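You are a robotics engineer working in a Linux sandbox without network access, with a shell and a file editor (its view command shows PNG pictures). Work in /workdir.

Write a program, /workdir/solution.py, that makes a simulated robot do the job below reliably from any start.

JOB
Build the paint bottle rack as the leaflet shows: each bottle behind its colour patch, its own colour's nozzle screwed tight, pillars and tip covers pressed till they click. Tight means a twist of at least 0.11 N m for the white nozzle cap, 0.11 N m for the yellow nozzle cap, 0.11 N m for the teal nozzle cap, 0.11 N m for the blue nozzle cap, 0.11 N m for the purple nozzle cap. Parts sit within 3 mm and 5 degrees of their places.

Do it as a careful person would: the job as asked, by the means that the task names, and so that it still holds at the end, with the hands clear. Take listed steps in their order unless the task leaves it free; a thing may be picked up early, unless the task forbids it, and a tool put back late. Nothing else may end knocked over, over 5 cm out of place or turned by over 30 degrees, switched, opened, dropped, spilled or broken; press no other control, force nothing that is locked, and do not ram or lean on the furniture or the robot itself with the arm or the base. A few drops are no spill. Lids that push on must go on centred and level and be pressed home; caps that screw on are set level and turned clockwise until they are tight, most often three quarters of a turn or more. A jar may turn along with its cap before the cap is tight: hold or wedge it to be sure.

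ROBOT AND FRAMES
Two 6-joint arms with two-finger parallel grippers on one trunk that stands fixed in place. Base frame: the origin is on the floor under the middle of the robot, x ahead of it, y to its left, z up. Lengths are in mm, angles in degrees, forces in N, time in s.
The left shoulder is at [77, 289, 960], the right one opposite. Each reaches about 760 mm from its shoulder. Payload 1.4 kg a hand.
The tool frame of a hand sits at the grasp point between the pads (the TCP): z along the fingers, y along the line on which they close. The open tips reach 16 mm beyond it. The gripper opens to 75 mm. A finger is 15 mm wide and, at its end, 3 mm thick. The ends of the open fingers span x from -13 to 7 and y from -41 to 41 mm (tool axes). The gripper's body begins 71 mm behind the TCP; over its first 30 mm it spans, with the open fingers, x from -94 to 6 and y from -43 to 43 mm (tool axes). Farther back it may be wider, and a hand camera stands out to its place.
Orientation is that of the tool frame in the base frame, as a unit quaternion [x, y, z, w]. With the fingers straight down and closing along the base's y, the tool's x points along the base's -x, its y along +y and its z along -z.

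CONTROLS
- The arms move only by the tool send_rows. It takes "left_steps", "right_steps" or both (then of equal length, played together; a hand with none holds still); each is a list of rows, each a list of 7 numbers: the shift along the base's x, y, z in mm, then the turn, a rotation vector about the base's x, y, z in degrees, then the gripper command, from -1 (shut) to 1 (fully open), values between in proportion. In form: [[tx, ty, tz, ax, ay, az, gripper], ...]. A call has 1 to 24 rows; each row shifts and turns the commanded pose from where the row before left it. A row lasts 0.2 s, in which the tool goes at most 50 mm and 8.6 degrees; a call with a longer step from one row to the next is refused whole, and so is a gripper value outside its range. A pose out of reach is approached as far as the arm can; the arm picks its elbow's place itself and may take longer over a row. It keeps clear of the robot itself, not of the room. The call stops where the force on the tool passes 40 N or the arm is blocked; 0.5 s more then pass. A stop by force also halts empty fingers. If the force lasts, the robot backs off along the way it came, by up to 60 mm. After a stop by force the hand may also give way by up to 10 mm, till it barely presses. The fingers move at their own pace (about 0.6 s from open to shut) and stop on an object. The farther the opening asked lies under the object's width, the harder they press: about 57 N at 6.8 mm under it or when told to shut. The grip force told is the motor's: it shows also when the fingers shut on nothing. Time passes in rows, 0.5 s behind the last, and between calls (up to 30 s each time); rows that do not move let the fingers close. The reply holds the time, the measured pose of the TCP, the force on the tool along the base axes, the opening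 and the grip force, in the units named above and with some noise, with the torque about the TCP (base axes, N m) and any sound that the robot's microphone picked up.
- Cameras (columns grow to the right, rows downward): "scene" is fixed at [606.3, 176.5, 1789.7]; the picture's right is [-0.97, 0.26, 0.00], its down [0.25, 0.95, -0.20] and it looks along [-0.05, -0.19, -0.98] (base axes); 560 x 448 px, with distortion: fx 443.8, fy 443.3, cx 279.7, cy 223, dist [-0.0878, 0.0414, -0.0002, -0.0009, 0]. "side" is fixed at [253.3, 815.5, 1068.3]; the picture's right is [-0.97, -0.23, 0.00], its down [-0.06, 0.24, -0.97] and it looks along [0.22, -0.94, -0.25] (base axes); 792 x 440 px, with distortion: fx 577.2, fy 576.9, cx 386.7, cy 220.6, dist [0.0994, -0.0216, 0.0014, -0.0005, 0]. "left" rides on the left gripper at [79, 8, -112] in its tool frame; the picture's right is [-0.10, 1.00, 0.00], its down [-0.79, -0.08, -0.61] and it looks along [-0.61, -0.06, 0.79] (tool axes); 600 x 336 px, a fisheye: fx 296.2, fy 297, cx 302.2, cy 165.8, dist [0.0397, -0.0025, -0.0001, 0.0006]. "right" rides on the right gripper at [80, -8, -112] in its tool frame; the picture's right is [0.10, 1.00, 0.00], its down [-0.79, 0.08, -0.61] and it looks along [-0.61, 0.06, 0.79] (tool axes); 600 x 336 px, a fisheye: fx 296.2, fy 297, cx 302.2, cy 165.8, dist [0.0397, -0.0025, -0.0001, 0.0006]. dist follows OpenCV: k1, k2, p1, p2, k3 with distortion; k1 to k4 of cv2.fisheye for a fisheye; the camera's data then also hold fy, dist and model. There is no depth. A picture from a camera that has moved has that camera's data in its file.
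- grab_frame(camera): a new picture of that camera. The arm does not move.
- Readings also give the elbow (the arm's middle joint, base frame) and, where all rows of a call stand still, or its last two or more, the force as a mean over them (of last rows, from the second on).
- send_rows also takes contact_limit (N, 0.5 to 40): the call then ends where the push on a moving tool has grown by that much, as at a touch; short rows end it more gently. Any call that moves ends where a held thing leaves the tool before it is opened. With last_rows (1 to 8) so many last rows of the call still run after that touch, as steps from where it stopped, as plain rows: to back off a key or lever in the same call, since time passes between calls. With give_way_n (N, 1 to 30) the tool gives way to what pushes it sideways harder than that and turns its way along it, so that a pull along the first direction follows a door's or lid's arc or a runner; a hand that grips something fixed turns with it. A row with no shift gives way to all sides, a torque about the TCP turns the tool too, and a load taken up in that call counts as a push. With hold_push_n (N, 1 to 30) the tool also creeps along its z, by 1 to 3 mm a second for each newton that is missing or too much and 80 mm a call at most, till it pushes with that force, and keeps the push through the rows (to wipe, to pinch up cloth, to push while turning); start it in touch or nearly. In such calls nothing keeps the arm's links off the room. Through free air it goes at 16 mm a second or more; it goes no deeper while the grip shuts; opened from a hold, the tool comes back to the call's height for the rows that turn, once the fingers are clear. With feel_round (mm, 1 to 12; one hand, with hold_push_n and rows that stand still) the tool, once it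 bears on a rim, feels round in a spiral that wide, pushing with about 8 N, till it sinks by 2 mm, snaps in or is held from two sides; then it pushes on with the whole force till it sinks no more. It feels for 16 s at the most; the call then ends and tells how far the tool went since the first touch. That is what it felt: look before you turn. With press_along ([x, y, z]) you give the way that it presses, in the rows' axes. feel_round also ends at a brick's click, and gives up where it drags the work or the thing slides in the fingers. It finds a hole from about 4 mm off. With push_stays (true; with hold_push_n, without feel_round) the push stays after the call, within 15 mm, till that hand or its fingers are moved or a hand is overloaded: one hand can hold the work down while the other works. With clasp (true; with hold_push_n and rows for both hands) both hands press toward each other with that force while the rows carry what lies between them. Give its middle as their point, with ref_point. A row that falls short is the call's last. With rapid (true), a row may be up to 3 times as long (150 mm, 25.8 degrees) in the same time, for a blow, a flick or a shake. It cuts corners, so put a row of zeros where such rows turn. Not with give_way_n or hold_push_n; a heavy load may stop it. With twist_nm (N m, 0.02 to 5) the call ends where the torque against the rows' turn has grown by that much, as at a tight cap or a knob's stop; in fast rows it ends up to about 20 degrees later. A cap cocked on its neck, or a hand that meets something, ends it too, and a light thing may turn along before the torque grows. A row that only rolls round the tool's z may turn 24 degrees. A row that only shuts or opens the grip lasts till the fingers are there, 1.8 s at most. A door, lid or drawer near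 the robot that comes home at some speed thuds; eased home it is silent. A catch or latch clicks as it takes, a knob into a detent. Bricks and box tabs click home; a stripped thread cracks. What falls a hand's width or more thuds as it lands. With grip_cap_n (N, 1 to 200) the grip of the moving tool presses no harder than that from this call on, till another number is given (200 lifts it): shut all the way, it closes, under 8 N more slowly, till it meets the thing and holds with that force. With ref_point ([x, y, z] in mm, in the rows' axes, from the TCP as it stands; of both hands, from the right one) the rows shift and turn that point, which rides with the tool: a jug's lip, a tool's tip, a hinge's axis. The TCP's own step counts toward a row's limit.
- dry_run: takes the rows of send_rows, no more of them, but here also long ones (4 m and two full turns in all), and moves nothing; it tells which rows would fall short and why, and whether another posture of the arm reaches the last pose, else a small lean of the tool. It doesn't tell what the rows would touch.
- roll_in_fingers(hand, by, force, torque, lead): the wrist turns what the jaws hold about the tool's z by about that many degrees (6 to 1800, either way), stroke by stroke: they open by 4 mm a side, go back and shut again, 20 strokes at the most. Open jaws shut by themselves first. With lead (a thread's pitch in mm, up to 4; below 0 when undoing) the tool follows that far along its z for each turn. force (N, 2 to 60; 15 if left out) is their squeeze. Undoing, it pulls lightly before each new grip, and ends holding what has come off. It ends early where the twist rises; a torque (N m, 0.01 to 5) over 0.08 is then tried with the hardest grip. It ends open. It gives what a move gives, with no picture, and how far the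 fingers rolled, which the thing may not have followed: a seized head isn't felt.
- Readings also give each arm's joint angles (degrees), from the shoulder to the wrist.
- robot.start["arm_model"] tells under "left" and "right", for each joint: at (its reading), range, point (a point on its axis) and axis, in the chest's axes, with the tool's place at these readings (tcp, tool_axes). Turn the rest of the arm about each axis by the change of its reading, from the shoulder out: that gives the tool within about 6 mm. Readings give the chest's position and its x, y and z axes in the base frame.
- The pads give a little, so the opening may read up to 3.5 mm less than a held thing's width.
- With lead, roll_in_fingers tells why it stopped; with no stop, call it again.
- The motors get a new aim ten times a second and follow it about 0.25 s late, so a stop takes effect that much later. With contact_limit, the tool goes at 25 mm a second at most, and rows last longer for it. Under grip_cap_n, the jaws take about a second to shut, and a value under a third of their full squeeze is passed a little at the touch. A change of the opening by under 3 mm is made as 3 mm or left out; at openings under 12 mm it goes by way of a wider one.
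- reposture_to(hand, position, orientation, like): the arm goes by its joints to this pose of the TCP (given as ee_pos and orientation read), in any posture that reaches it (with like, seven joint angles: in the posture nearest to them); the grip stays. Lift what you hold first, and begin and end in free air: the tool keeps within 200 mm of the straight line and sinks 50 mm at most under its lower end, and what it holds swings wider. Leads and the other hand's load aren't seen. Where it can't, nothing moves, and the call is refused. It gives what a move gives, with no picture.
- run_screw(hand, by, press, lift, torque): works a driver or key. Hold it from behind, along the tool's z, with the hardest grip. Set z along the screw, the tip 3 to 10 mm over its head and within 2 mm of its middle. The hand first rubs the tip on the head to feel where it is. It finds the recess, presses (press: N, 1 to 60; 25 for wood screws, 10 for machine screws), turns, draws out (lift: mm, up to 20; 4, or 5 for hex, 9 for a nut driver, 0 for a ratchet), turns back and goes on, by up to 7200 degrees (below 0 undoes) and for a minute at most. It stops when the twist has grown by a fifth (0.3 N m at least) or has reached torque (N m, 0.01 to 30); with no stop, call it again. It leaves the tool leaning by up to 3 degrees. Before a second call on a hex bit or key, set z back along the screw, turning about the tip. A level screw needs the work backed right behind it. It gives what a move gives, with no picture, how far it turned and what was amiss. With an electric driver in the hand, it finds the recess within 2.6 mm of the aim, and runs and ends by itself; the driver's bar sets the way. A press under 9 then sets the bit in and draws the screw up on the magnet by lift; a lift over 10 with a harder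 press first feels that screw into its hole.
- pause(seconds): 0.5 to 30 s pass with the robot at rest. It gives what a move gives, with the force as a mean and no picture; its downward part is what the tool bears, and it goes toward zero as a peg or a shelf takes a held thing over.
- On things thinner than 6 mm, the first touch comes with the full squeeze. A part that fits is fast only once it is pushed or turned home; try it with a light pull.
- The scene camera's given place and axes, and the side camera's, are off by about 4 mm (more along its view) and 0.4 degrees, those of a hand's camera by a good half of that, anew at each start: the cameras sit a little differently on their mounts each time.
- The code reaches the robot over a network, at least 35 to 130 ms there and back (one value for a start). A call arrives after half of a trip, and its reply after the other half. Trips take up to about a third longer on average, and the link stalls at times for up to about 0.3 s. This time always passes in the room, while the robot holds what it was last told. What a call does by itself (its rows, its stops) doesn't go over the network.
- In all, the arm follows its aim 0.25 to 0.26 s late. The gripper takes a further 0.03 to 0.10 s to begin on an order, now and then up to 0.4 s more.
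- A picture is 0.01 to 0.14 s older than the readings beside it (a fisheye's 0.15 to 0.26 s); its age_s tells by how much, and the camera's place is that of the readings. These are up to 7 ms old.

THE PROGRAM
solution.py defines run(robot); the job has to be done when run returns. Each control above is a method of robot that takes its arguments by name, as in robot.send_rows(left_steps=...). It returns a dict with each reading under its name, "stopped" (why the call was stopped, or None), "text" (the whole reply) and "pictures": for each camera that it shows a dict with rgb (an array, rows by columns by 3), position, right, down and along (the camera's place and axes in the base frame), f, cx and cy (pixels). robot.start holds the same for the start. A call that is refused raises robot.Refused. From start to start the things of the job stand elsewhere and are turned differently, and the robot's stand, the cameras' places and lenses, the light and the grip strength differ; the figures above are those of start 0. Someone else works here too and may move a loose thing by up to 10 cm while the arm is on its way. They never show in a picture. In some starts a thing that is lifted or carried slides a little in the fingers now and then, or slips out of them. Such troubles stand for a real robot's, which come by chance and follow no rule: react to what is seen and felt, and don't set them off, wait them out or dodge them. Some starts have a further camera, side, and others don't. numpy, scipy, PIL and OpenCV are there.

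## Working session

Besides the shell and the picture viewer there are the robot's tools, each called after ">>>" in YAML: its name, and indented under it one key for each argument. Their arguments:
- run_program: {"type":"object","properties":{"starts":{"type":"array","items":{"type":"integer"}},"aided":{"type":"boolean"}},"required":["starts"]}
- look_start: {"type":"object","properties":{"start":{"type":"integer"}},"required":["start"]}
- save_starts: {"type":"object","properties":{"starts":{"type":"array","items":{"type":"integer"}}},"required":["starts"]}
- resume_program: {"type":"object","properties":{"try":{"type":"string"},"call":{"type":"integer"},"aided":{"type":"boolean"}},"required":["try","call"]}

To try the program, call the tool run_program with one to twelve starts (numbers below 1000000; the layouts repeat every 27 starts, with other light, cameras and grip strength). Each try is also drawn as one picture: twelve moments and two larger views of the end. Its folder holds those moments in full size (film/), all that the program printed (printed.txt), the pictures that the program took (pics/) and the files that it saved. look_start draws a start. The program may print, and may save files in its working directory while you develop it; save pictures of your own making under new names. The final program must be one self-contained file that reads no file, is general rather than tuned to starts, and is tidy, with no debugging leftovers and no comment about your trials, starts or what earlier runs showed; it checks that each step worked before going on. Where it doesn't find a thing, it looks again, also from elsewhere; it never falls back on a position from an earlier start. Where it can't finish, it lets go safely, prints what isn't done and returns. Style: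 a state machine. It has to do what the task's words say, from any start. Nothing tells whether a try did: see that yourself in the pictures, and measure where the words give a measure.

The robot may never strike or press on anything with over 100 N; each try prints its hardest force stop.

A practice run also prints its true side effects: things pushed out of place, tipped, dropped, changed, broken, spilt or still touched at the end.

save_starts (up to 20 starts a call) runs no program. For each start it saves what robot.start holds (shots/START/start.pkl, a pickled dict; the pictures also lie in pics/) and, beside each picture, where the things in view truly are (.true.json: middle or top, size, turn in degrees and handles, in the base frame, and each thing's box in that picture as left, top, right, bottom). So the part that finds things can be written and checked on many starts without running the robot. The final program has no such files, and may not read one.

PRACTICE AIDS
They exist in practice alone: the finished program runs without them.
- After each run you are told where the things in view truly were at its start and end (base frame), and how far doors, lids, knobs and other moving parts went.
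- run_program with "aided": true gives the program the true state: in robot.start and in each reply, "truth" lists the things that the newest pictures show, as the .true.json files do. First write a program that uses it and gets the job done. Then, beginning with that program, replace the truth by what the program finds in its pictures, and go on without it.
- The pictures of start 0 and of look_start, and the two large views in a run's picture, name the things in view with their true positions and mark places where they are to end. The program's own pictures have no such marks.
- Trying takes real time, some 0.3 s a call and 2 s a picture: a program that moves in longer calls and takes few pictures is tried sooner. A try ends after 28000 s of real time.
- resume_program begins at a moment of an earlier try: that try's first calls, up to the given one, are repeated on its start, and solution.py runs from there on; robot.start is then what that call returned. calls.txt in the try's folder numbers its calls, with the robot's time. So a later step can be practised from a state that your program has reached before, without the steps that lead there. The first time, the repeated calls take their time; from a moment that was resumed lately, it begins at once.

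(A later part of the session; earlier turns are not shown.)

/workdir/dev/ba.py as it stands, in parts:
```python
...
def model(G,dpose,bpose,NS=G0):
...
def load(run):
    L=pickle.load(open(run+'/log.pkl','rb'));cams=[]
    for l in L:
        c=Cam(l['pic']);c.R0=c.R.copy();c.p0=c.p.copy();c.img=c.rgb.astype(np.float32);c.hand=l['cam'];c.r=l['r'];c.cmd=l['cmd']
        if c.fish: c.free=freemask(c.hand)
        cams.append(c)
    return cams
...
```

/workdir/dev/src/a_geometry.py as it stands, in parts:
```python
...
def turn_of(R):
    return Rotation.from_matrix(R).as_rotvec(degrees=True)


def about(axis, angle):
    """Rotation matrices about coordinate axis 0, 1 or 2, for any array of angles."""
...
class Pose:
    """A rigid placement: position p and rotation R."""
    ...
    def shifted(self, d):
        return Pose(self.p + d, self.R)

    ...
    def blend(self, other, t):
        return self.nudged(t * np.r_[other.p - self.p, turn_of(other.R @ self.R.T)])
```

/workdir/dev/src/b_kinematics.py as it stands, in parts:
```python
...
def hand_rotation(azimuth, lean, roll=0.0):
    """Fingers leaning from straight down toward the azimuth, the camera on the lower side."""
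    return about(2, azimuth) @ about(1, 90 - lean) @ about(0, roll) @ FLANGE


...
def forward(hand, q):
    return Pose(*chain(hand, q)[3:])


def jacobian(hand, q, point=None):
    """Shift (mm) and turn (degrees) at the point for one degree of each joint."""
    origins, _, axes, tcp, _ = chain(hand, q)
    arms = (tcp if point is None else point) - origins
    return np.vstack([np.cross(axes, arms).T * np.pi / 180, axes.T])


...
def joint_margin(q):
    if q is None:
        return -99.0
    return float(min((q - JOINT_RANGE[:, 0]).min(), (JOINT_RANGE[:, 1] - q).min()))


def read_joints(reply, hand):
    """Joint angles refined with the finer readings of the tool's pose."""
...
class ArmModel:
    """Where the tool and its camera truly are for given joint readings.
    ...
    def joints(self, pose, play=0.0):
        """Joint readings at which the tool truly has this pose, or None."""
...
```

```bash
cd /workdir/dev; cat > src/c_arm.py <<'E'
class Trouble(Exception):
    """A step did not work out; the state that called it decides what to do next."""


class Arm:
    """Moves one arm along true poses, allowing for the friction in its soft joints."""

    def __init__(self, robot, hand):
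        self.robot, self.hand = robot, hand
        self.model = ArmModel(hand)
        self.reply = robot.start
        self.q = read_joints(self.reply, hand)
        self.command = self.q.copy()
        self.lead = {1: np.array([0.2, 1.2, 0.7, 0.6, 0.6, 0.6]), -1: -np.array([0.2, 1.55, 1.0, 0.85, 0.6, 0.7])}
        self.play = np.zeros(6)
        self.grip = 1.0
        self.sounds = []

    @property
    def pose(self):
        return self.model.tool(self.q, self.play)

    @property
    def opening(self):
        return self.reply[self.hand + "_grip_width"]

    def _take(self, reply):
        before, self.reply = self.q, reply
        self.q = read_joints(reply, self.hand)
        moved = abs(self.q - before) > 0.3
        self.play = np.where(moved, np.tanh((self.q - self.command) / 0.2), self.play)
        self.sounds += [line for line in reply["text"].splitlines() if "sound" in line or "heard" in line]
        return reply

    def rows(self, rows, **options):
        for i in range(0, len(rows), 24):
            reply = self._take(self.robot.send_rows(**{self.hand + "_steps": rows[i:i + 24]}, **options))
            if reply["stopped"]:
                break
        return reply

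    def still(self, count):
        return [[0.0] * 6 + [self.grip]] * count

    def rows_for(self, commands):
        rows, last = [], self.command
        for q in commands:
            for parts in itertools.count(1):
                poses = [forward(self.hand, last + (q - last) * i / parts) for i in range(parts + 1)]
                steps = [np.r_[b.p - a.p, turn_of(b.R @ a.R.T)] for a, b in zip(poses, poses[1:])]
                if all(np.linalg.norm(s[:3]) < 48 and np.linalg.norm(s[3:]) < 8.4 for s in steps):
                    break
            rows += [s.tolist() + [self.grip] for s in steps]
            last = q
        self.command = last
        return rows

    def drive(self, commands, rest=1, **options):
        reply = self.rows(self.rows_for(commands) + self.still(rest), **options)
        if reply["stopped"]:
            self.relax()
        return reply

    def relax(self):
        """Put the command where the arm stands, so that it presses on nothing."""
        tool = forward(self.hand, self.q)
        self.command = self.q.copy()
        self._take(self.robot.reposture_to(hand=self.hand, position=tool.p.tolist(),
                                           orientation=Rotation.from_matrix(tool.R).as_quat().tolist()))

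    def with_lead(self, path):
        """Commands that run ahead of each joint by what its friction holds back."""
        commands, anchor, way = [], self.q.copy(), np.zeros(6)
        for q in path:
            moving = abs(q - anchor) > 0.06
            way = np.where(moving, np.sign(q - anchor), way)
            anchor = np.where(moving, q, anchor)
            lead = np.where(way > 0, self.lead[1], np.where(way < 0, self.lead[-1], (self.lead[1] + self.lead[-1]) / 2))
            commands.append(np.clip(q + lead, JOINT_RANGE[:, 0] + 0.5, JOINT_RANGE[:, 1] - 0.5))
        return commands, way

    def follow(self, path, rest=1, learn=True, **options):
        """Go along joint readings, one to a row."""
        commands, way = self.with_lead(path)
        start = self.q
        reply = self.drive(commands, rest, **options)
        if learn and rest and not reply["stopped"]:
            for j in np.nonzero(way * (self.q - start) > 0.3)[0]:
                lead = self.lead[int(way[j])]
                lead[j] += 0.6 * np.clip(self.command[j] - self.q[j] - lead[j], -0.5, 0.5)
        return reply

    def line(self, start, goal, step=25.0, twist=6.0):
        """Joint readings along a straight line of the tool, or None where it leaves the reach."""
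        count = 1 + int(max(np.linalg.norm(goal.p - start.p) / step, np.linalg.norm(turn_of(goal.R @ start.R.T)) / twist))
        path = [self.model.joints(start.blend(goal, (i + 1) / count)) for i in range(count)]
        return None if min(map(joint_margin, path)) < 1 else path

    def move(self, goal, step=25.0, rest=1, **options):
        path = self.line(self.pose, goal, step)
        if path is None:
            raise Trouble("out of reach")
        return self.follow(path, rest, **options)

    def set_opening(self, width, force=None, rows=1):
        self.grip = float(np.clip(width / 37.5 - 1, -1, 1))
        return self.rows(self.still(rows), **({} if force is None else {"grip_cap_n": force}))
E
cat > exp.py <<'E'
import pickle,glob,time,numpy as np
for f in sorted(glob.glob('/workdir/dev/src/[abc]_*.py')): exec(compile(open(f).read(),f,'exec'))
np.set_printoptions(precision=2,suppress=True,linewidth=200)
CAL,BASE=pickle.load(open('/workdir/dev/calib.pkl','rb'))
def arms(robot,s):
    A={h:Arm(robot,h) for h in SIDE}
    for h in A: A[h].model.x=CAL[s,h]
    b=BASE[s]
    return A,Pose([b[0],b[1],743],about(2,b[2]))
def jmove(a,goal,rest=1):
    q=a.model.joints(goal);assert joint_margin(q)>0,q
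    n=int(abs(q-a.q).max()/5)+1
    return a.follow([a.q+(q-a.q)*(i+1)/n for i in range(n)],rest)
def err(a,goal): return np.r_[a.pose.p-goal.p,turn_of(a.pose.R@goal.R.T)]
def truth(a,name,near=None):
    L=[t for t in a.reply['truth'] if t['name']==name]
    if not L: return None
    t=min(L,key=lambda t:np.linalg.norm(np.array(t['centre'])-(a.pose.p if near is None else near)))
    return t
def ts(a,name,near=None):
    t=truth(a,name,near)
    return t and (t['centre'],t['yaw'],t['tilt'],t['foot_top_z'])
def show(a,tag,goal=None,name=None):
    r=a.reply;h=a.hand
    print(tag,'p',a.pose.p.round(1),'' if goal is None else err(a,goal).round(1),'dq',(a.q-a.command).round(1),'F',np.array(r.get(h+'_mean force',r[h+'_wrist_force'])).round(1),r[h+'_moment'],'w',a.opening,r[h+'_finger_force'],ts(a,name) if name else '',r['time_s'],r['stopped'] or '',extra(r),flush=True)
def extra(r): return [l for l in r['text'].splitlines() if not l.startswith(('left','right','chest','time_s','stopped','stops so'))]
def snap(a,cam=None): return a.robot.grab_frame(camera=cam or a.hand)
def fine(a,goal,tol=.6,n=6,verbose=False):
    for i in range(n):
        e=err(a,goal)
        if np.linalg.norm(e[:2])<tol and abs(e[2])<1.5: break
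        a.move(goal.shifted([0,0,12]),rest=0);a.move(goal,step=5,rest=1)
        if verbose: print('  fine',err(a,goal))
E
cat > ../solution.py <<'E'
exec(open('/workdir/dev/exp.py').read())
def run(robot):
    A,B=arms(robot,0);a=A['left']
    N='rack pillar'
    R=hand_rotation(-25,45)
    g=Pose([499,143,752],R)
    jmove(a,Pose([480,143,900],R))
    a.set_opening(45)
    a.move(g.shifted([0,0,60]));show(a,'hover',g.shifted([0,0,60]))
    a.move(g,step=8);show(a,'at',g,N);snap(a)
    fine(a,g,verbose=True)
    a.set_opening(0);show(a,'shut',g,N);snap(a)
    a.move(g.shifted([0,0,70]));show(a,'up',None,N)
    stud=B([-18,161,0]);print(stud)
    g2=Pose(stud+[0,0,32+12+4],hand_rotation(-20,45))
    a.move(g2.shifted([0,0,25]));a.move(g2,step=5);show(a,'above',g2,N);fine(a,g2,verbose=True);show(a,'above',g2,N);snap(a)
    for k in range(5):
        g3=g2.shifted([0,0,-4*(k+1)]);a.move(g3,step=2,learn=False);show(a,'down',g3,N)
    snap(a)
    q0=a.q.copy();J=jacobian('left',q0);J[:3]*=180/np.pi/1000
    for F in (4,8,12,16,20,25,30):
        a.drive([q0+J.T@np.array([0,0,-F,0,0,0])/STIFFNESS],rest=2);show(a,'F %d'%F,Pose(stud+[0,0,32],g2.R),N)
        if a.reply['stopped']: break
    snap(a)
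    a.relax();show(a,'relax',None,N)
    a.set_opening(40);a.move(a.pose.shifted([-20,0,50]));show(a,'away',None,N);snap(a)
E
```

```text
(no output)
```

>>> run_program:
  starts: [0]
  aided: true

```text
start 0: the program ran to its end; ended at 83 s after 67 calls; force stops 0; side effects: none; picture: runs/010_start0/film.png
truly, at the start (base frame, mm): rack deck middle [399.0, -4.0, 738.0], turned -87.0 degrees; white square bottle middle [388.0, 232.0, 774.0], turned -173.0 degrees; yellow square bottle middle [498.0, 247.0, 774.0], turned -83.0 degrees; teal square bottle middle [382.0, 304.0, 774.0], turned -69.0 degrees; blue square bottle middle [617.0, 241.0, 774.0], turned -90.0 degrees; purple square bottle middle [456.0, 319.0, 774.0], turned -175.0 degrees; rack pillar middle [499.0, 143.0, 747.0], turned -108.0 degrees; rack pillar middle [470.0, 59.0, 747.0], turned -108.0 degrees; rack pillar middle [483.0, -65.0, 729.0], turned 173.0 degrees; rack pillar middle [480.0, -162.0, 729.0], turned -154.0 degrees; white nozzle cap middle [371.0, -273.0, 735.0], turned -102.0 degrees; white tip cover middle [638.0, -320.0, 729.0], turned -123.0 degrees; yellow nozzle cap middle [777.0, -221.0, 735.0], turned -168.0 degrees; yellow tip cover middle [648.0, -258.0, 729.0], turned -108.0 degrees; teal nozzle cap middle [695.0, -210.0, 735.0], turned 81.0 degrees; teal tip cover middle [467.0, -232.0, 729.0], turned -112.0 degrees
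truly, at the end (base frame, mm): rack deck middle [399.0, -4.0, 738.0], turned -87.0 degrees; white square bottle middle [395.0, 237.0, 774.0], turned -172.0 degrees; yellow square bottle middle [498.0, 247.0, 774.0], turned -83.0 degrees; teal square bottle middle [382.0, 304.0, 774.0], turned -69.0 degrees; blue square bottle middle [617.0, 241.0, 774.0], turned -90.0 degrees; purple square bottle middle [456.0, 319.0, 774.0], turned -175.0 degrees; rack pillar middle [499.0, 143.0, 747.0], turned -108.0 degrees; rack pillar middle [470.0, 59.0, 747.0], turned -108.0 degrees; rack pillar middle [483.0, -65.0, 729.0], turned 173.0 degrees; rack pillar middle [480.0, -162.0, 729.0], turned -154.0 degrees; white nozzle cap middle [371.0, -273.0, 735.0], turned -102.0 degrees; white tip cover middle [638.0, -320.0, 729.0], turned -123.0 degrees; yellow nozzle cap middle [777.0, -221.0, 735.0], turned -168.0 degrees; yellow tip cover middle [648.0, -258.0, 729.0], turned -108.0 degrees; teal nozzle cap middle [695.0, -210.0, 735.0], turned 81.0 degrees; teal tip cover middle [467.0, -232.0, 729.0], turned -112.0 degrees
40.2 ([499.0, 143.0, 747.0], -108.0, 0, [720.0, 774.0]) 66.6  []
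down p [571.9 181.1 780.2] [ 1.5 -1.2  1.2  0.1 -0.3 -0. ] dq [-0.1 -1.2 -0.6  0.9 -0.4  0.1] F [-1.3  1.3  3.8] [0.01, 0.11, -0.09] w 0.0 40.1 ([499.0, 143.0, 747.0], -108.0, 0, [720.0, 774.0]) 67.8  []
down p [571.  182.6 775.7] [ 0.6  0.3  0.7 -0.   0.1 -0. ] dq [ 0.1 -1.2 -0.6  1.3  0.5  0.1] F [-0.8  0.2  3.5] [0.03, 0.11, 0.04] w 0.0 40.0 ([499.0, 143.0, 747.0], -108.0, 0, [720.0, 774.0]) 69.1  []
down p [572.1 181.5 772.4] [ 1.6 -0.8  1.4  0.1 -0.3 -0. ] dq [-0.2 -1.2 -0.5  0.8 -0.5  0.1] F [1.  0.3 4.2] [-0.02, 0.1, -0.02] w 0.0 40.0 ([499.0, 143.0, 747.0], -108.0, 0, [720.0, 774.0]) 70.5  []
F 4 p [567.5 182.6 768. ] [-2.9  0.4 -7.   0.2  0.8 -0. ] dq [-0.1 -1.3 -0.7 -2.8 -0.3 -0. ] F [-0.1 -0.2  3.6] [-0.05, 0.05, 0.01] w 0.0 40.7 ([499.0, 143.0, 747.0], -108.0, 0, [720.0, 774.0]) 71.7  []
F 8 p [566.4 181.8 766.3] [-4.1 -0.5 -8.7  0.3  1.  -0. ] dq [ 0.1 -2.6 -1.6 -6.3 -0.3  0.1] F [ 1.2 -0.   5.2] [-0.04, -0.02, -0.03] w 0.0 40.4 ([499.0, 143.0, 747.0], -108.0, 0, [720.0, 774.0]) 72.9  []
F 12 p [565.3 181.2 762.9] [ -5.1  -1.  -12.1   0.3   1.4  -0.1] dq [  0.2  -3.6  -2.6 -10.   -0.6   0.2] F [ 1.8 -0.4  8. ] [-0.03, 0.0, -0.03] w 0.0 40.1 ([499.0, 143.0, 747.0], -108.0, 0, [720.0, 774.0]) 74.1  []
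F 16 p [565.3 180.7 760.4] [ -5.2  -1.5 -14.6   0.2   1.4  -0.1] dq [  0.2  -4.6  -3.6 -13.8  -0.8   0.2] F [ 2.8 -0.6 11.1] [-0.01, 0.01, -0.01] w 0.0 39.9 ([499.0, 143.0, 747.0], -108.0, 0, [720.0, 774.0]) 75.3  []
F 20 p [563.5 181.5 756. ] [ -7.   -0.7 -19.    0.3   2.   -0.1] dq [  0.2  -5.5  -4.5 -17.4  -1.    0.2] F [ 4.9 -1.4 12.4] [-0.14, -0.01, 0.03] w 0.0 40.0 ([499.0, 143.0, 747.0], -108.0, 0, [720.0, 774.0]) 76.4  []
F 25 p [562.8 180.7 753.3] [ -7.6  -1.5 -21.7   0.3   2.3  -0.1] dq [  0.2  -6.9  -5.9 -21.8  -1.3   0.3] F [ 6.6 -1.8 16. ] [-0.06, 0.01, -0.05] w 0.0 40.3 ([499.0, 143.0, 747.0], -108.0, 0, [720.0, 774.0]) 77.6  []
F 30 p [570.7 180.9 765.5] [ 0.3 -1.4 -9.5  0.  -0.1 -0.1] dq [-0.  -0.1 -0.1 -0.2  0.   0. ] F [ 0.1 -0.5  0.4] [0.02, 0.02, 0.0] w 0.0 39.9 ([499.0, 143.0, 747.0], -108.0, 0, [720.0, 774.0]) 80.0  []
relax p [570.8 181.  765.7]  dq [-0.  -0.  -0.   0.  -0.  -0.1] F [ 0.3  0.4 -0.2] [-0.02, 0.01, -0.01] w 0.0 40.0 ([499.0, 143.0, 747.0], -108.0, 0, [720.0, 774.0]) 81.0  []
away p [553.5 181.6 819.4]  dq [-0.2  1.1 -0.7 -0.8 -0.5 -0.7] F [ 6.1 -0.2 -3.2] [-0.02, -0.13, -0.06] w 39.9 0.0 ([499.0, 143.0, 747.0], -108.0, 0, [720.0, 774.0]) 83.3  []
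```

```bash
cd /workdir; ls; ls dev dev/src runs; cat solution.py; cat dev/exp.py
```

```text
dev
pics
runs
shots
solution.py
start0
dev:
__pycache__
a1.py
a2.py
a3.py
a4.py
a5.py
a6.py
a7.py
a8.py
ba.pkl
ba.py
calib.pkl
cam.py
exp.py
explore.py
explore2.py
kin.py
montage.py
src
v

dev/src:
a_geometry.py
b_kinematics.py
c_arm.py

runs:
003_start3
005_start0
006_start0
007_start0
007_start3
007_start4
008_start0
009_start0
010_start0
exec(open('/workdir/dev/exp.py').read())
def run(robot):
    A,B=arms(robot,0);a=A['left']
    N='rack pillar'
    R=hand_rotation(-25,45)
    g=Pose([499,143,752],R)
    jmove(a,Pose([480,143,900],R))
    a.set_opening(45)
    a.move(g.shifted([0,0,60]));show(a,'hover',g.shifted([0,0,60]))
    a.move(g,step=8);show(a,'at',g,N);snap(a)
    fine(a,g,verbose=True)
    a.set_opening(0);show(a,'shut',g,N);snap(a)
    a.move(g.shifted([0,0,70]));show(a,'up',None,N)
    stud=B([-18,161,0]);print(stud)
    g2=Pose(stud+[0,0,32+12+4],hand_rotation(-20,45))
    a.move(g2.shifted([0,0,25]));a.move(g2,step=5);show(a,'above',g2,N);fine(a,g2,verbose=True);show(a,'above',g2,N);snap(a)
    for k in range(5):
        g3=g2.shifted([0,0,-4*(k+1)]);a.move(g3,step=2,learn=False);show(a,'down',g3,N)
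    snap(a)
    q0=a.q.copy();J=jacobian('left',q0);J[:3]*=180/np.pi/1000
    for F in (4,8,12,16,20,25,30):
        a.drive([q0+J.T@np.array([0,0,-F,0,0,0])/STIFFNESS],rest=2);show(a,'F %d'%F,Pose(stud+[0,0,32],g2.R),N)
        if a.reply['stopped']: break
    snap(a)
    a.relax();show(a,'relax',None,N)
    a.set_opening(40);a.move(a.pose.shifted([-20,0,50]));show(a,'away',None,N);snap(a)
import pickle,glob,time,numpy as np
for f in sorted(glob.glob('/workdir/dev/src/[abc]_*.py')): exec(compile(open(f).read(),f,'exec'))
np.set_printoptions(precision=2,suppress=True,linewidth=200)
CAL,BASE=pickle.load(open('/workdir/dev/calib.pkl','rb'))
def arms(robot,s):
    A={h:Arm(robot,h) for h in SIDE}
    for h in A: A[h].model.x=CAL[s,h]
    b=BASE[s]
    return A,Pose([b[0],b[1],743],about(2,b[2]))
def jmove(a,goal,rest=1):
    q=a.model.joints(goal);assert joint_margin(q)>0,q
    n=int(abs(q-a.q).max()/5)+1
    return a.follow([a.q+(q-a.q)*(i+1)/n for i in range(n)],rest)
def err(a,goal): return np.r_[a.pose.p-goal.p,turn_of(a.pose.R@goal.R.T)]
def truth(a,name,near=None):
    L=[t for t in a.reply['truth'] if t['name']==name]
    if not L: return None
    t=min(L,key=lambda t:np.linalg.norm(np.array(t['centre'])-(a.pose.p if near is None else near)))
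    return t
def ts(a,name,near=None):
    t=truth(a,name,near)
    return t and (t['centre'],t['yaw'],t['tilt'],t['foot_top_z'])
def show(a,tag,goal=None,name=None):
    r=a.reply;h=a.hand
    print(tag,'p',a.pose.p.round(1),'' if goal is None else err(a,goal).round(1),'dq',(a.q-a.command).round(1),'F',np.array(r.get(h+'_mean force',r[h+'_wrist_force'])).round(1),r[h+'_moment'],'w',a.opening,r[h+'_finger_force'],ts(a,name) if name else '',r['time_s'],r['stopped'] or '',extra(r),flush=True)
def extra(r): return [l for l in r['text'].splitlines() if not l.startswith(('left','right','chest','time_s','stopped','stops so'))]
def snap(a,cam=None): return a.robot.grab_frame(camera=cam or a.hand)
def fine(a,goal,tol=.6,n=6,verbose=False):
    for i in range(n):
        e=err(a,goal)
        if np.linalg.norm(e[:2])<tol and abs(e[2])<1.5: break
        a.move(goal.shifted([0,0,12]),rest=0);a.move(goal,step=5,rest=1)
        if verbose: print('  fine',err(a,goal))
```

```bash
cd /workdir; cat dev/src/a_geometry.py dev/src/b_kinematics.py dev/src/c_arm.py
```

```text
import itertools

import cv2
import numpy as np
from scipy.optimize import least_squares
from scipy.spatial.transform import Rotation

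UP = np.array([0.0, 0.0, 1.0])


def unit(v):
    v = np.asarray(v, float)
    return v / (np.linalg.norm(v, axis=-1, keepdims=True) + 1e-12)


def turn(w):
    """Rotation matrix of a rotation vector in degrees."""
    return Rotation.from_rotvec(np.asarray(w, float), degrees=True).as_matrix()


def turn_of(R):
    return Rotation.from_matrix(R).as_rotvec(degrees=True)


def about(axis, angle):
    """Rotation matrices about coordinate axis 0, 1 or 2, for any array of angles."""
    a = np.radians(angle)
    c, s = np.cos(a), np.sin(a)
    i, j = (axis + 1) % 3, (axis + 2) % 3
    R = np.zeros(np.shape(a) + (3, 3))
    R[..., axis, axis] = 1
    R[..., i, i] = R[..., j, j] = c
    R[..., j, i], R[..., i, j] = s, -s
    return R


def heading(v):
    return float(np.degrees(np.arctan2(v[1], v[0])))


def toward(azimuth):
    return about(2, azimuth)[:, 0]


def wrap(angle, period=360.0):
    return (angle + period / 2) % period - period / 2


def angle_between(a, b):
    return float(np.degrees(np.arccos(np.clip(unit(a) @ unit(b), -1, 1))))


def swing(a, b):
    """The smallest rotation that takes direction a to direction b."""
    return turn(unit(np.cross(a, b)) * angle_between(a, b))


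class Pose:
    """A rigid placement: position p and rotation R."""

    def __init__(self, p=(0, 0, 0), R=None):
        self.p = np.array(p, float)
        self.R = np.eye(3) if R is None else np.array(R, float)

    def __matmul__(self, other):
        return Pose(self.p + self.R @ other.p, self.R @ other.R)

    def __call__(self, points):
        return np.asarray(points, float) @ self.R.T + self.p

    def inv(self):
        return Pose(-self.R.T @ self.p, self.R.T)

    def shifted(self, d):
        return Pose(self.p + d, self.R)

    def turned(self, R, centre):
        return Pose(centre + R @ (self.p - centre), R @ self.R)

    def nudged(self, x):
        return Pose(self.p + x[:3], turn(x[3:6]) @ self.R)

    def blend(self, other, t):
        return self.nudged(t * np.r_[other.p - self.p, turn_of(other.R @ self.R.T)])
SIDE = {"left": 1.0, "right": -1.0}
JOINT_RANGE = np.array([[-148, 173], [-88, 118], [21, 175], [-88, 88], [2, 178], [-118, 118]], float)
LINKS = np.array([[20, 0, 0], [0, 0, 264], [245, 0, 60], [74, 0, 0], [0, 0, 0], [166.3, 0, -44]], float)
LINK_MASS = np.array([0, 1.4, 1.0, 0.45, 0.4, 0.7])
LINK_CENTRE = np.array([[0, 0, 0], [0, 0, 132], [122, 0, 30], [37, 0, 0], [30, 0, 0], [90, 0, 0]], float)
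FLANGE = np.array([[0, 0, 1], [0, 1, 0], [-1, 0, 0]], float)
STIFFNESS = np.array([1.4, 1.4, 1.4, 0.175, 0.175, 0.175])


def hand_rotation(azimuth, lean, roll=0.0):
    """Fingers leaning from straight down toward the azimuth, the camera on the lower side."""
    return about(2, azimuth) @ about(1, 90 - lean) @ about(0, roll) @ FLANGE


def shoulder(hand):
    return np.array([60.0, 300.0 * SIDE[hand], 960.0])


def chain(hand, q):
    """Origins, frames and axes of the six joints and the tool's place, for any array of joint vectors."""
    s = SIDE[hand]
    q = np.asarray(q, float)
    p = np.broadcast_to(shoulder(hand), q.shape[:-1] + (3,))
    R = np.eye(3)
    origins, frames, axes = [], [], []
    for j, (axis, sign, zero) in enumerate(((2, -s, 0), (1, 1, 0), (1, 1, 90), (1, 1, 0), (2, s, 90), (0, -s, 0))):
        R = R @ about(axis, sign * (q[..., j] - zero))
        origins.append(p)
        frames.append(R)
        axes.append(sign * R[..., axis])
        p = p + R @ LINKS[j]
    return np.stack(origins, -2), np.stack(frames, -3), np.stack(axes, -2), p, R @ FLANGE


def forward(hand, q):
    return Pose(*chain(hand, q)[3:])


def jacobian(hand, q, point=None):
    """Shift (mm) and turn (degrees) at the point for one degree of each joint."""
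    origins, _, axes, tcp, _ = chain(hand, q)
    arms = (tcp if point is None else point) - origins
    return np.vstack([np.cross(axes, arms).T * np.pi / 180, axes.T])


def gravity_torque(hand, q):
    origins, frames, axes, _, _ = chain(hand, q)
    centres = origins + np.einsum("...jab,jb->...ja", frames, LINK_CENTRE)
    mass = LINK_MASS[::-1].cumsum()[::-1]
    moment = np.flip(np.flip(centres * LINK_MASS[:, None], -2).cumsum(-2), -2) - origins * mass[:, None]
    return (axes * np.cross(moment, -0.00981 * UP)).sum(-1)


def inverse(hand, pose):
    """Joint angles for a tool pose, or None where the arm is too short."""
    s = SIDE[hand]
    wrist = pose.p - 44 * pose.R[:, 0] - 166.3 * pose.R[:, 2] - shoulder(hand)
    azimuth = heading(wrist)
    local = about(2, -azimuth) @ pose.R
    z = local[:, 2]
    yaw = np.degrees(np.arcsin(np.clip(z[1], -1, 1)))
    pitch = wrap(np.degrees(np.arctan2(-z[2], z[0])) - 90) + 90
    rest = (about(1, pitch) @ about(2, yaw)).T @ local @ FLANGE.T
    roll = np.degrees(np.arctan2(rest[2, 1], rest[1, 1]))
    out = np.hypot(wrist[0], wrist[1]) - 20 - 74 * np.cos(np.radians(pitch))
    up = wrist[2] + 74 * np.sin(np.radians(pitch))
    upper, fore = 264.0, np.hypot(245, 60)
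    c = (out * out + up * up - upper * upper - fore * fore) / (2 * upper * fore)
    if abs(c) > 1:
        return None
    bend = np.arccos(c)
    q1 = np.degrees(np.arctan2(out, up) - np.arctan2(fore * np.sin(bend), upper + fore * c))
    q2 = np.degrees(bend + np.arctan2(60, 245))
    return np.array([-s * azimuth, q1, q2, pitch - q1 - q2 + 90, 90 + s * yaw, -s * roll])


def joint_margin(q):
    if q is None:
        return -99.0
    return float(min((q - JOINT_RANGE[:, 0]).min(), (JOINT_RANGE[:, 1] - q).min()))


def read_joints(reply, hand):
    """Joint angles refined with the finer readings of the tool's pose."""
    q = np.array(reply[hand + "_joint angles"], float)[[0, 1, 3, 4, 5, 6]]
    tool = forward(hand, q)
    R = Rotation.from_quat(reply[hand + "_orientation"]).as_matrix()
    weight = np.array([20.0] * 3 + [20.0] * 3)
    miss = np.r_[reply[hand + "_ee_pos"] - tool.p, turn_of(R @ tool.R.T)] * weight
    A = np.vstack([jacobian(hand, q) * weight[:, None], 30 * np.eye(6)])
    return q + np.linalg.lstsq(A, np.r_[miss, np.zeros(6)], rcond=None)[0]


class ArmModel:
    """Where the tool and its camera truly are for given joint readings.

    Parameters, six each: shift and turn of the arm's foot, zero errors of the joints,
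    shift and turn of the camera on its mount, sag under gravity, and play in the gears.
    """

    PRIOR = np.r_[np.zeros(18), 0, 0.05, 0.05, 0.4, 0.4, 0, 0.1, 0.06, 0.04, 0.04, 0.05, 0.05]
    SPREAD = np.r_[[12] * 3, [2] * 3, 1, [3] * 5, [1.5] * 3, [0.3] * 3,
                   0.01, 0.04, 0.04, 0.1, 0.15, 0.01, [0.03] * 6]

    def __init__(self, hand):
        s = SIDE[hand]
        self.hand = hand
        self.x = self.PRIOR.copy()
        view = np.array([[-0.0975 * s, -0.7873, -0.6089], [0.9953, -0.077 * s, -0.0597 * s], [0, -0.6118, 0.791]])
        self.nominal_mount = Pose([79.5, 7.7 * s, -112.4], Rotation.from_matrix(view).as_matrix())

    def tools(self, q, play=0.0, x=None):
        x = self.x if x is None else x
        bent = q + x[6:12] + x[18:24] * gravity_torque(self.hand, q) + x[24:30] * play
        _, _, _, p, R = chain(self.hand, bent)
        foot, origin = turn(x[3:6]), shoulder(self.hand)
        return (p - origin) @ foot.T + origin + x[:3], foot @ R

    def tool(self, q, play=0.0):
        return Pose(*self.tools(q, play))

    def mount(self, x=None):
        return self.nominal_mount.nudged((self.x if x is None else x)[12:18])

    def joints(self, pose, play=0.0):
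        """Joint readings at which the tool truly has this pose, or None."""
        x, origin = self.x, shoulder(self.hand)
        foot = turn(x[3:6])
        bent = inverse(self.hand, Pose((pose.p - origin - x[:3]) @ foot + origin, foot.T @ pose.R))
        if bent is None:
            return None
        q = bent - x[6:12] - x[24:30] * play
        return q - x[18:24] * gravity_torque(self.hand, q)
class Trouble(Exception):
    """A step did not work out; the state that called it decides what to do next."""


class Arm:
    """Moves one arm along true poses, allowing for the friction in its soft joints."""

    def __init__(self, robot, hand):
        self.robot, self.hand = robot, hand
        self.model = ArmModel(hand)
        self.reply = robot.start
        self.q = read_joints(self.reply, hand)
        self.command = self.q.copy()
        self.lead = {1: np.array([0.2, 1.2, 0.7, 0.6, 0.6, 0.6]), -1: -np.array([0.2, 1.55, 1.0, 0.85, 0.6, 0.7])}
        self.play = np.zeros(6)
        self.grip = 1.0
        self.sounds = []

    @property
    def pose(self):
        return self.model.tool(self.q, self.play)

    @property
    def opening(self):
        return self.reply[self.hand + "_grip_width"]

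    def _take(self, reply):
        before, self.reply = self.q, reply
        self.q = read_joints(reply, self.hand)
        moved = abs(self.q - before) > 0.3
        self.play = np.where(moved, np.tanh((self.q - self.command) / 0.2), self.play)
        self.sounds += [line for line in reply["text"].splitlines() if "sound" in line or "heard" in line]
        return reply

    def rows(self, rows, **options):
        for i in range(0, len(rows), 24):
            reply = self._take(self.robot.send_rows(**{self.hand + "_steps": rows[i:i + 24]}, **options))
            if reply["stopped"]:
                break
        return reply

    def still(self, count):
        return [[0.0] * 6 + [self.grip]] * count

    def rows_for(self, commands):
        rows, last = [], self.command
        for q in commands:
            for parts in itertools.count(1):
                poses = [forward(self.hand, last + (q - last) * i / parts) for i in range(parts + 1)]
                steps = [np.r_[b.p - a.p, turn_of(b.R @ a.R.T)] for a, b in zip(poses, poses[1:])]
                if all(np.linalg.norm(s[:3]) < 48 and np.linalg.norm(s[3:]) < 8.4 for s in steps):
                    break
            rows += [s.tolist() + [self.grip] for s in steps]
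            last = q
        self.command = last
        return rows

    def drive(self, commands, rest=1, **options):
        reply = self.rows(self.rows_for(commands) + self.still(rest), **options)
        if reply["stopped"]:
            self.relax()
        return reply

    def relax(self):
        """Put the command where the arm stands, so that it presses on nothing."""
        tool = forward(self.hand, self.q)
        self.command = self.q.copy()
        self._take(self.robot.reposture_to(hand=self.hand, position=tool.p.tolist(),
                                           orientation=Rotation.from_matrix(tool.R).as_quat().tolist()))

    def with_lead(self, path):
        """Commands that run ahead of each joint by what its friction holds back."""
        commands, anchor, way = [], self.q.copy(), np.zeros(6)
        for q in path:
            moving = abs(q - anchor) > 0.06
            way = np.where(moving, np.sign(q - anchor), way)
            anchor = np.where(moving, q, anchor)
            lead = np.where(way > 0, self.lead[1], np.where(way < 0, self.lead[-1], (self.lead[1] + self.lead[-1]) / 2))
            commands.append(np.clip(q + lead, JOINT_RANGE[:, 0] + 0.5, JOINT_RANGE[:, 1] - 0.5))
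        return commands, way

    def follow(self, path, rest=1, learn=True, **options):
        """Go along joint readings, one to a row."""
        commands, way = self.with_lead(path)
        start = self.q
        reply = self.drive(commands, rest, **options)
        if learn and rest and not reply["stopped"]:
            for j in np.nonzero(way * (self.q - start) > 0.3)[0]:
                lead = self.lead[int(way[j])]
                lead[j] += 0.6 * np.clip(self.command[j] - self.q[j] - lead[j], -0.5, 0.5)
        return reply

    def line(self, start, goal, step=25.0, twist=6.0):
        """Joint readings along a straight line of the tool, or None where it leaves the reach."""
        count = 1 + int(max(np.linalg.norm(goal.p - start.p) / step, np.linalg.norm(turn_of(goal.R @ start.R.T)) / twist))
        path = [self.model.joints(start.blend(goal, (i + 1) / count)) for i in range(count)]
        return None if min(map(joint_margin, path)) < 1 else path

    def move(self, goal, step=25.0, rest=1, **options):
        path = self.line(self.pose, goal, step)
        if path is None:
            raise Trouble("out of reach")
        return self.follow(path, rest, **options)

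    def set_opening(self, width, force=None, rows=1):
        self.grip = float(np.clip(width / 37.5 - 1, -1, 1))
        return self.rows(self.still(rows), **({} if force is None else {"grip_cap_n": force}))
```

```bash
cd /workdir; cat runs/010_start0/printed.txt | head -80; ls runs/010_start0 runs/010_start0/pics
```

```text
hover p [495.5 142.8 806.2] [-3.5 -0.2 -5.8  0.5  0.7 -0.1] dq [ 0.6 -0.6 -0.5  1.   1.   0.8] F [-0.2 -0.4  1.9] [0.02, 0.08, 0.05] w 44.9 0.0  6.5  []
at p [501.8 138.1 791.2] [ 2.8 -4.9 39.2 -0.7 -0.   1.3] dq [ 0.1 -0.1 -0.1  0.2  0.1  0.1] F [-0.6 -0.9  2.9] [0.43, 0.72, 0.12] w 44.9 0.1 ([499.0, 143.0, 747.0], -108.0, 0, [720.0, 774.0]) 10.0  []
  fine [ 2.64 -4.84 39.43 -0.59 -0.16  1.04]
  fine [ 3.22 -5.65 40.28 -0.78 -0.44  1.15]
  fine [ 3.35 -6.73 40.55 -1.   -0.59  1.19]
  fine [ 4.34 -7.96 41.32 -1.47 -0.72  1.4 ]
  fine [ 5.14 -8.93 41.39 -1.8  -0.73  1.47]
  fine [ 10.35 -13.01  44.8   -2.52  -2.22   1.21]
shut p [509.4 130.3 796.8] [ 10.4 -12.7  44.8  -2.5  -2.2   1.2] dq [ 0.  -0.1 -0.   0.1 -0.   0. ] F [-1.  -0.5  2.3] [0.43, 0.67, 0.12] w 0.0 40.5 ([499.0, 143.0, 747.0], -108.0, 0, [720.0, 774.0]) 47.3  []
up p [506.3 140.8 829.4]  dq [ 0.2  1.3  0.2 -1.3  0.5  1. ] F [ 0.1 -1.1 -3.2] [-0.05, -0.13, 0.08] w 0.0 39.8 ([499.0, 143.0, 747.0], -108.0, 0, [720.0, 774.0]) 48.5  []
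[570.44 182.27 743.  ]
above p [570.7 181.2 792.6] [ 0.2 -1.   1.6  0.2 -0.2 -0.2] dq [-0.1 -1.3 -0.7  1.1 -0.5 -0.8] F [0.2 0.6 4.4] [0.05, 0.11, -0.09] w 0.0 40.1 ([499.0, 143.0, 747.0], -108.0, 0, [720.0, 774.0]) 52.1  []
  fine [-1.9   0.47 -1.73  0.16  0.23 -0.05]
  fine [-1.93 -0.29 -1.43  0.09  0.26 -0.1 ]
  fine [-1.74 -0.31 -0.01  0.1   0.5  -0.01]
  fine [ 1.13 -0.35  2.38 -0.04 -0.39 -0.02]
  fine [ 0.63 -0.25 -1.26 -0.   -0.17 -0.02]
  fine [-0.26  0.26  1.66  0.04 -0.01  0.01]
above p [570.2 182.5 792.7] [-0.3  0.3  1.7  0.  -0.   0. ] dq [ 0.1 -1.4 -0.3  1.1 -0.   0.1] F [1.  0.3 3. ] [0.06, 0.08, 0.0] w 0.0 40.0 ([499.0, 143.0, 747.0], -108.0, 0, [720.0, 774.0]) 63.8  []
down p [570.  180.6 787.8] [-0.5 -1.7  0.8  0.1  0.  -0.2] dq [-0.  -1.3 -0.4  1.2  0.1  0.1] F [-0.8  0.7  2.8] [0.01, 0.07, -0.04] w 0.0 40.0 ([499.0, 143.0, 747.0], -108.0, 0, [720.0, 774.0]) 65.2  []
down p [570.7 182.6 782.4] [ 0.2  0.3 -0.6  0.   0.1 -0. ] dq [ 0.1 -1.1 -0.5  1.1  0.5  0.1] F [-2.1 -0.1  2.2] [0.05, 0.04, 0.06] w 0.0 40.2 ([499.0, 143.0, 747.0], -108.0, 0, [720.0, 774.0]) 66.6  []
down p [571.9 181.1 780.2] [ 1.5 -1.2  1.2  0.1 -0.3 -0. ] dq [-0.1 -1.2 -0.6  0.9 -0.4  0.1] F [-1.3  1.3  3.8] [0.01, 0.11, -0.09] w 0.0 40.1 ([499.0, 143.0, 747.0], -108.0, 0, [720.0, 774.0]) 67.8  []
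down p [571.  182.6 775.7] [ 0.6  0.3  0.7 -0.   0.1 -0. ] dq [ 0.1 -1.2 -0.6  1.3  0.5  0.1] F [-0.8  0.2  3.5] [0.03, 0.11, 0.04] w 0.0 40.0 ([499.0, 143.0, 747.0], -108.0, 0, [720.0, 774.0]) 69.1  []
down p [572.1 181.5 772.4] [ 1.6 -0.8  1.4  0.1 -0.3 -0. ] dq [-0.2 -1.2 -0.5  0.8 -0.5  0.1] F [1.  0.3 4.2] [-0.02, 0.1, -0.02] w 0.0 40.0 ([499.0, 143.0, 747.0], -108.0, 0, [720.0, 774.0]) 70.5  []
F 4 p [567.5 182.6 768. ] [-2.9  0.4 -7.   0.2  0.8 -0. ] dq [-0.1 -1.3 -0.7 -2.8 -0.3 -0. ] F [-0.1 -0.2  3.6] [-0.05, 0.05, 0.01] w 0.0 40.7 ([499.0, 143.0, 747.0], -108.0, 0, [720.0, 774.0]) 71.7  []
F 8 p [566.4 181.8 766.3] [-4.1 -0.5 -8.7  0.3  1.  -0. ] dq [ 0.1 -2.6 -1.6 -6.3 -0.3  0.1] F [ 1.2 -0.   5.2] [-0.04, -0.02, -0.03] w 0.0 40.4 ([499.0, 143.0, 747.0], -108.0, 0, [720.0, 774.0]) 72.9  []
F 12 p [565.3 181.2 762.9] [ -5.1  -1.  -12.1   0.3   1.4  -0.1] dq [  0.2  -3.6  -2.6 -10.   -0.6   0.2] F [ 1.8 -0.4  8. ] [-0.03, 0.0, -0.03] w 0.0 40.1 ([499.0, 143.0, 747.0], -108.0, 0, [720.0, 774.0]) 74.1  []
F 16 p [565.3 180.7 760.4] [ -5.2  -1.5 -14.6   0.2   1.4  -0.1] dq [  0.2  -4.6  -3.6 -13.8  -0.8   0.2] F [ 2.8 -0.6 11.1] [-0.01, 0.01, -0.01] w 0.0 39.9 ([499.0, 143.0, 747.0], -108.0, 0, [720.0, 774.0]) 75.3  []
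F 20 p [563.5 181.5 756. ] [ -7.   -0.7 -19.    0.3   2.   -0.1] dq [  0.2  -5.5  -4.5 -17.4  -1.    0.2] F [ 4.9 -1.4 12.4] [-0.14, -0.01, 0.03] w 0.0 40.0 ([499.0, 143.0, 747.0], -108.0, 0, [720.0, 774.0]) 76.4  []
F 25 p [562.8 180.7 753.3] [ -7.6  -1.5 -21.7   0.3   2.3  -0.1] dq [  0.2  -6.9  -5.9 -21.8  -1.3   0.3] F [ 6.6 -1.8 16. ] [-0.06, 0.01, -0.05] w 0.0 40.3 ([499.0, 143.0, 747.0], -108.0, 0, [720.0, 774.0]) 77.6  []
F 30 p [570.7 180.9 765.5] [ 0.3 -1.4 -9.5  0.  -0.1 -0.1] dq [-0.  -0.1 -0.1 -0.2  0.   0. ] F [ 0.1 -0.5  0.4] [0.02, 0.02, 0.0] w 0.0 39.9 ([499.0, 143.0, 747.0], -108.0, 0, [720.0, 774.0]) 80.0  []
relax p [570.8 181.  765.7]  dq [-0.  -0.  -0.   0.  -0.  -0.1] F [ 0.3  0.4 -0.2] [-0.02, 0.01, -0.01] w 0.0 40.0 ([499.0, 143.0, 747.0], -108.0, 0, [720.0, 774.0]) 81.0  []
away p [553.5 181.6 819.4]  dq [-0.2  1.1 -0.7 -0.8 -0.5 -0.7] F [ 6.1 -0.2 -3.2] [-0.02, -0.13, -0.06] w 39.9 0.0 ([499.0, 143.0, 747.0], -108.0, 0, [720.0, 774.0]) 83.3  []
runs/010_start0:
calls.txt
film
film.png
pics
printed.txt
solution.py

runs/010_start0/pics:
000_left.json
000_left.png
000_right.json
000_right.png
000_scene.json
000_scene.png
000_side.json
000_side.png
007_left.json
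007_left.png
040_left.json
040_left.png
059_left.json
059_left.png
066_left.json
066_left.png
076_left.json
076_left.png
081_left.json
081_left.png
```

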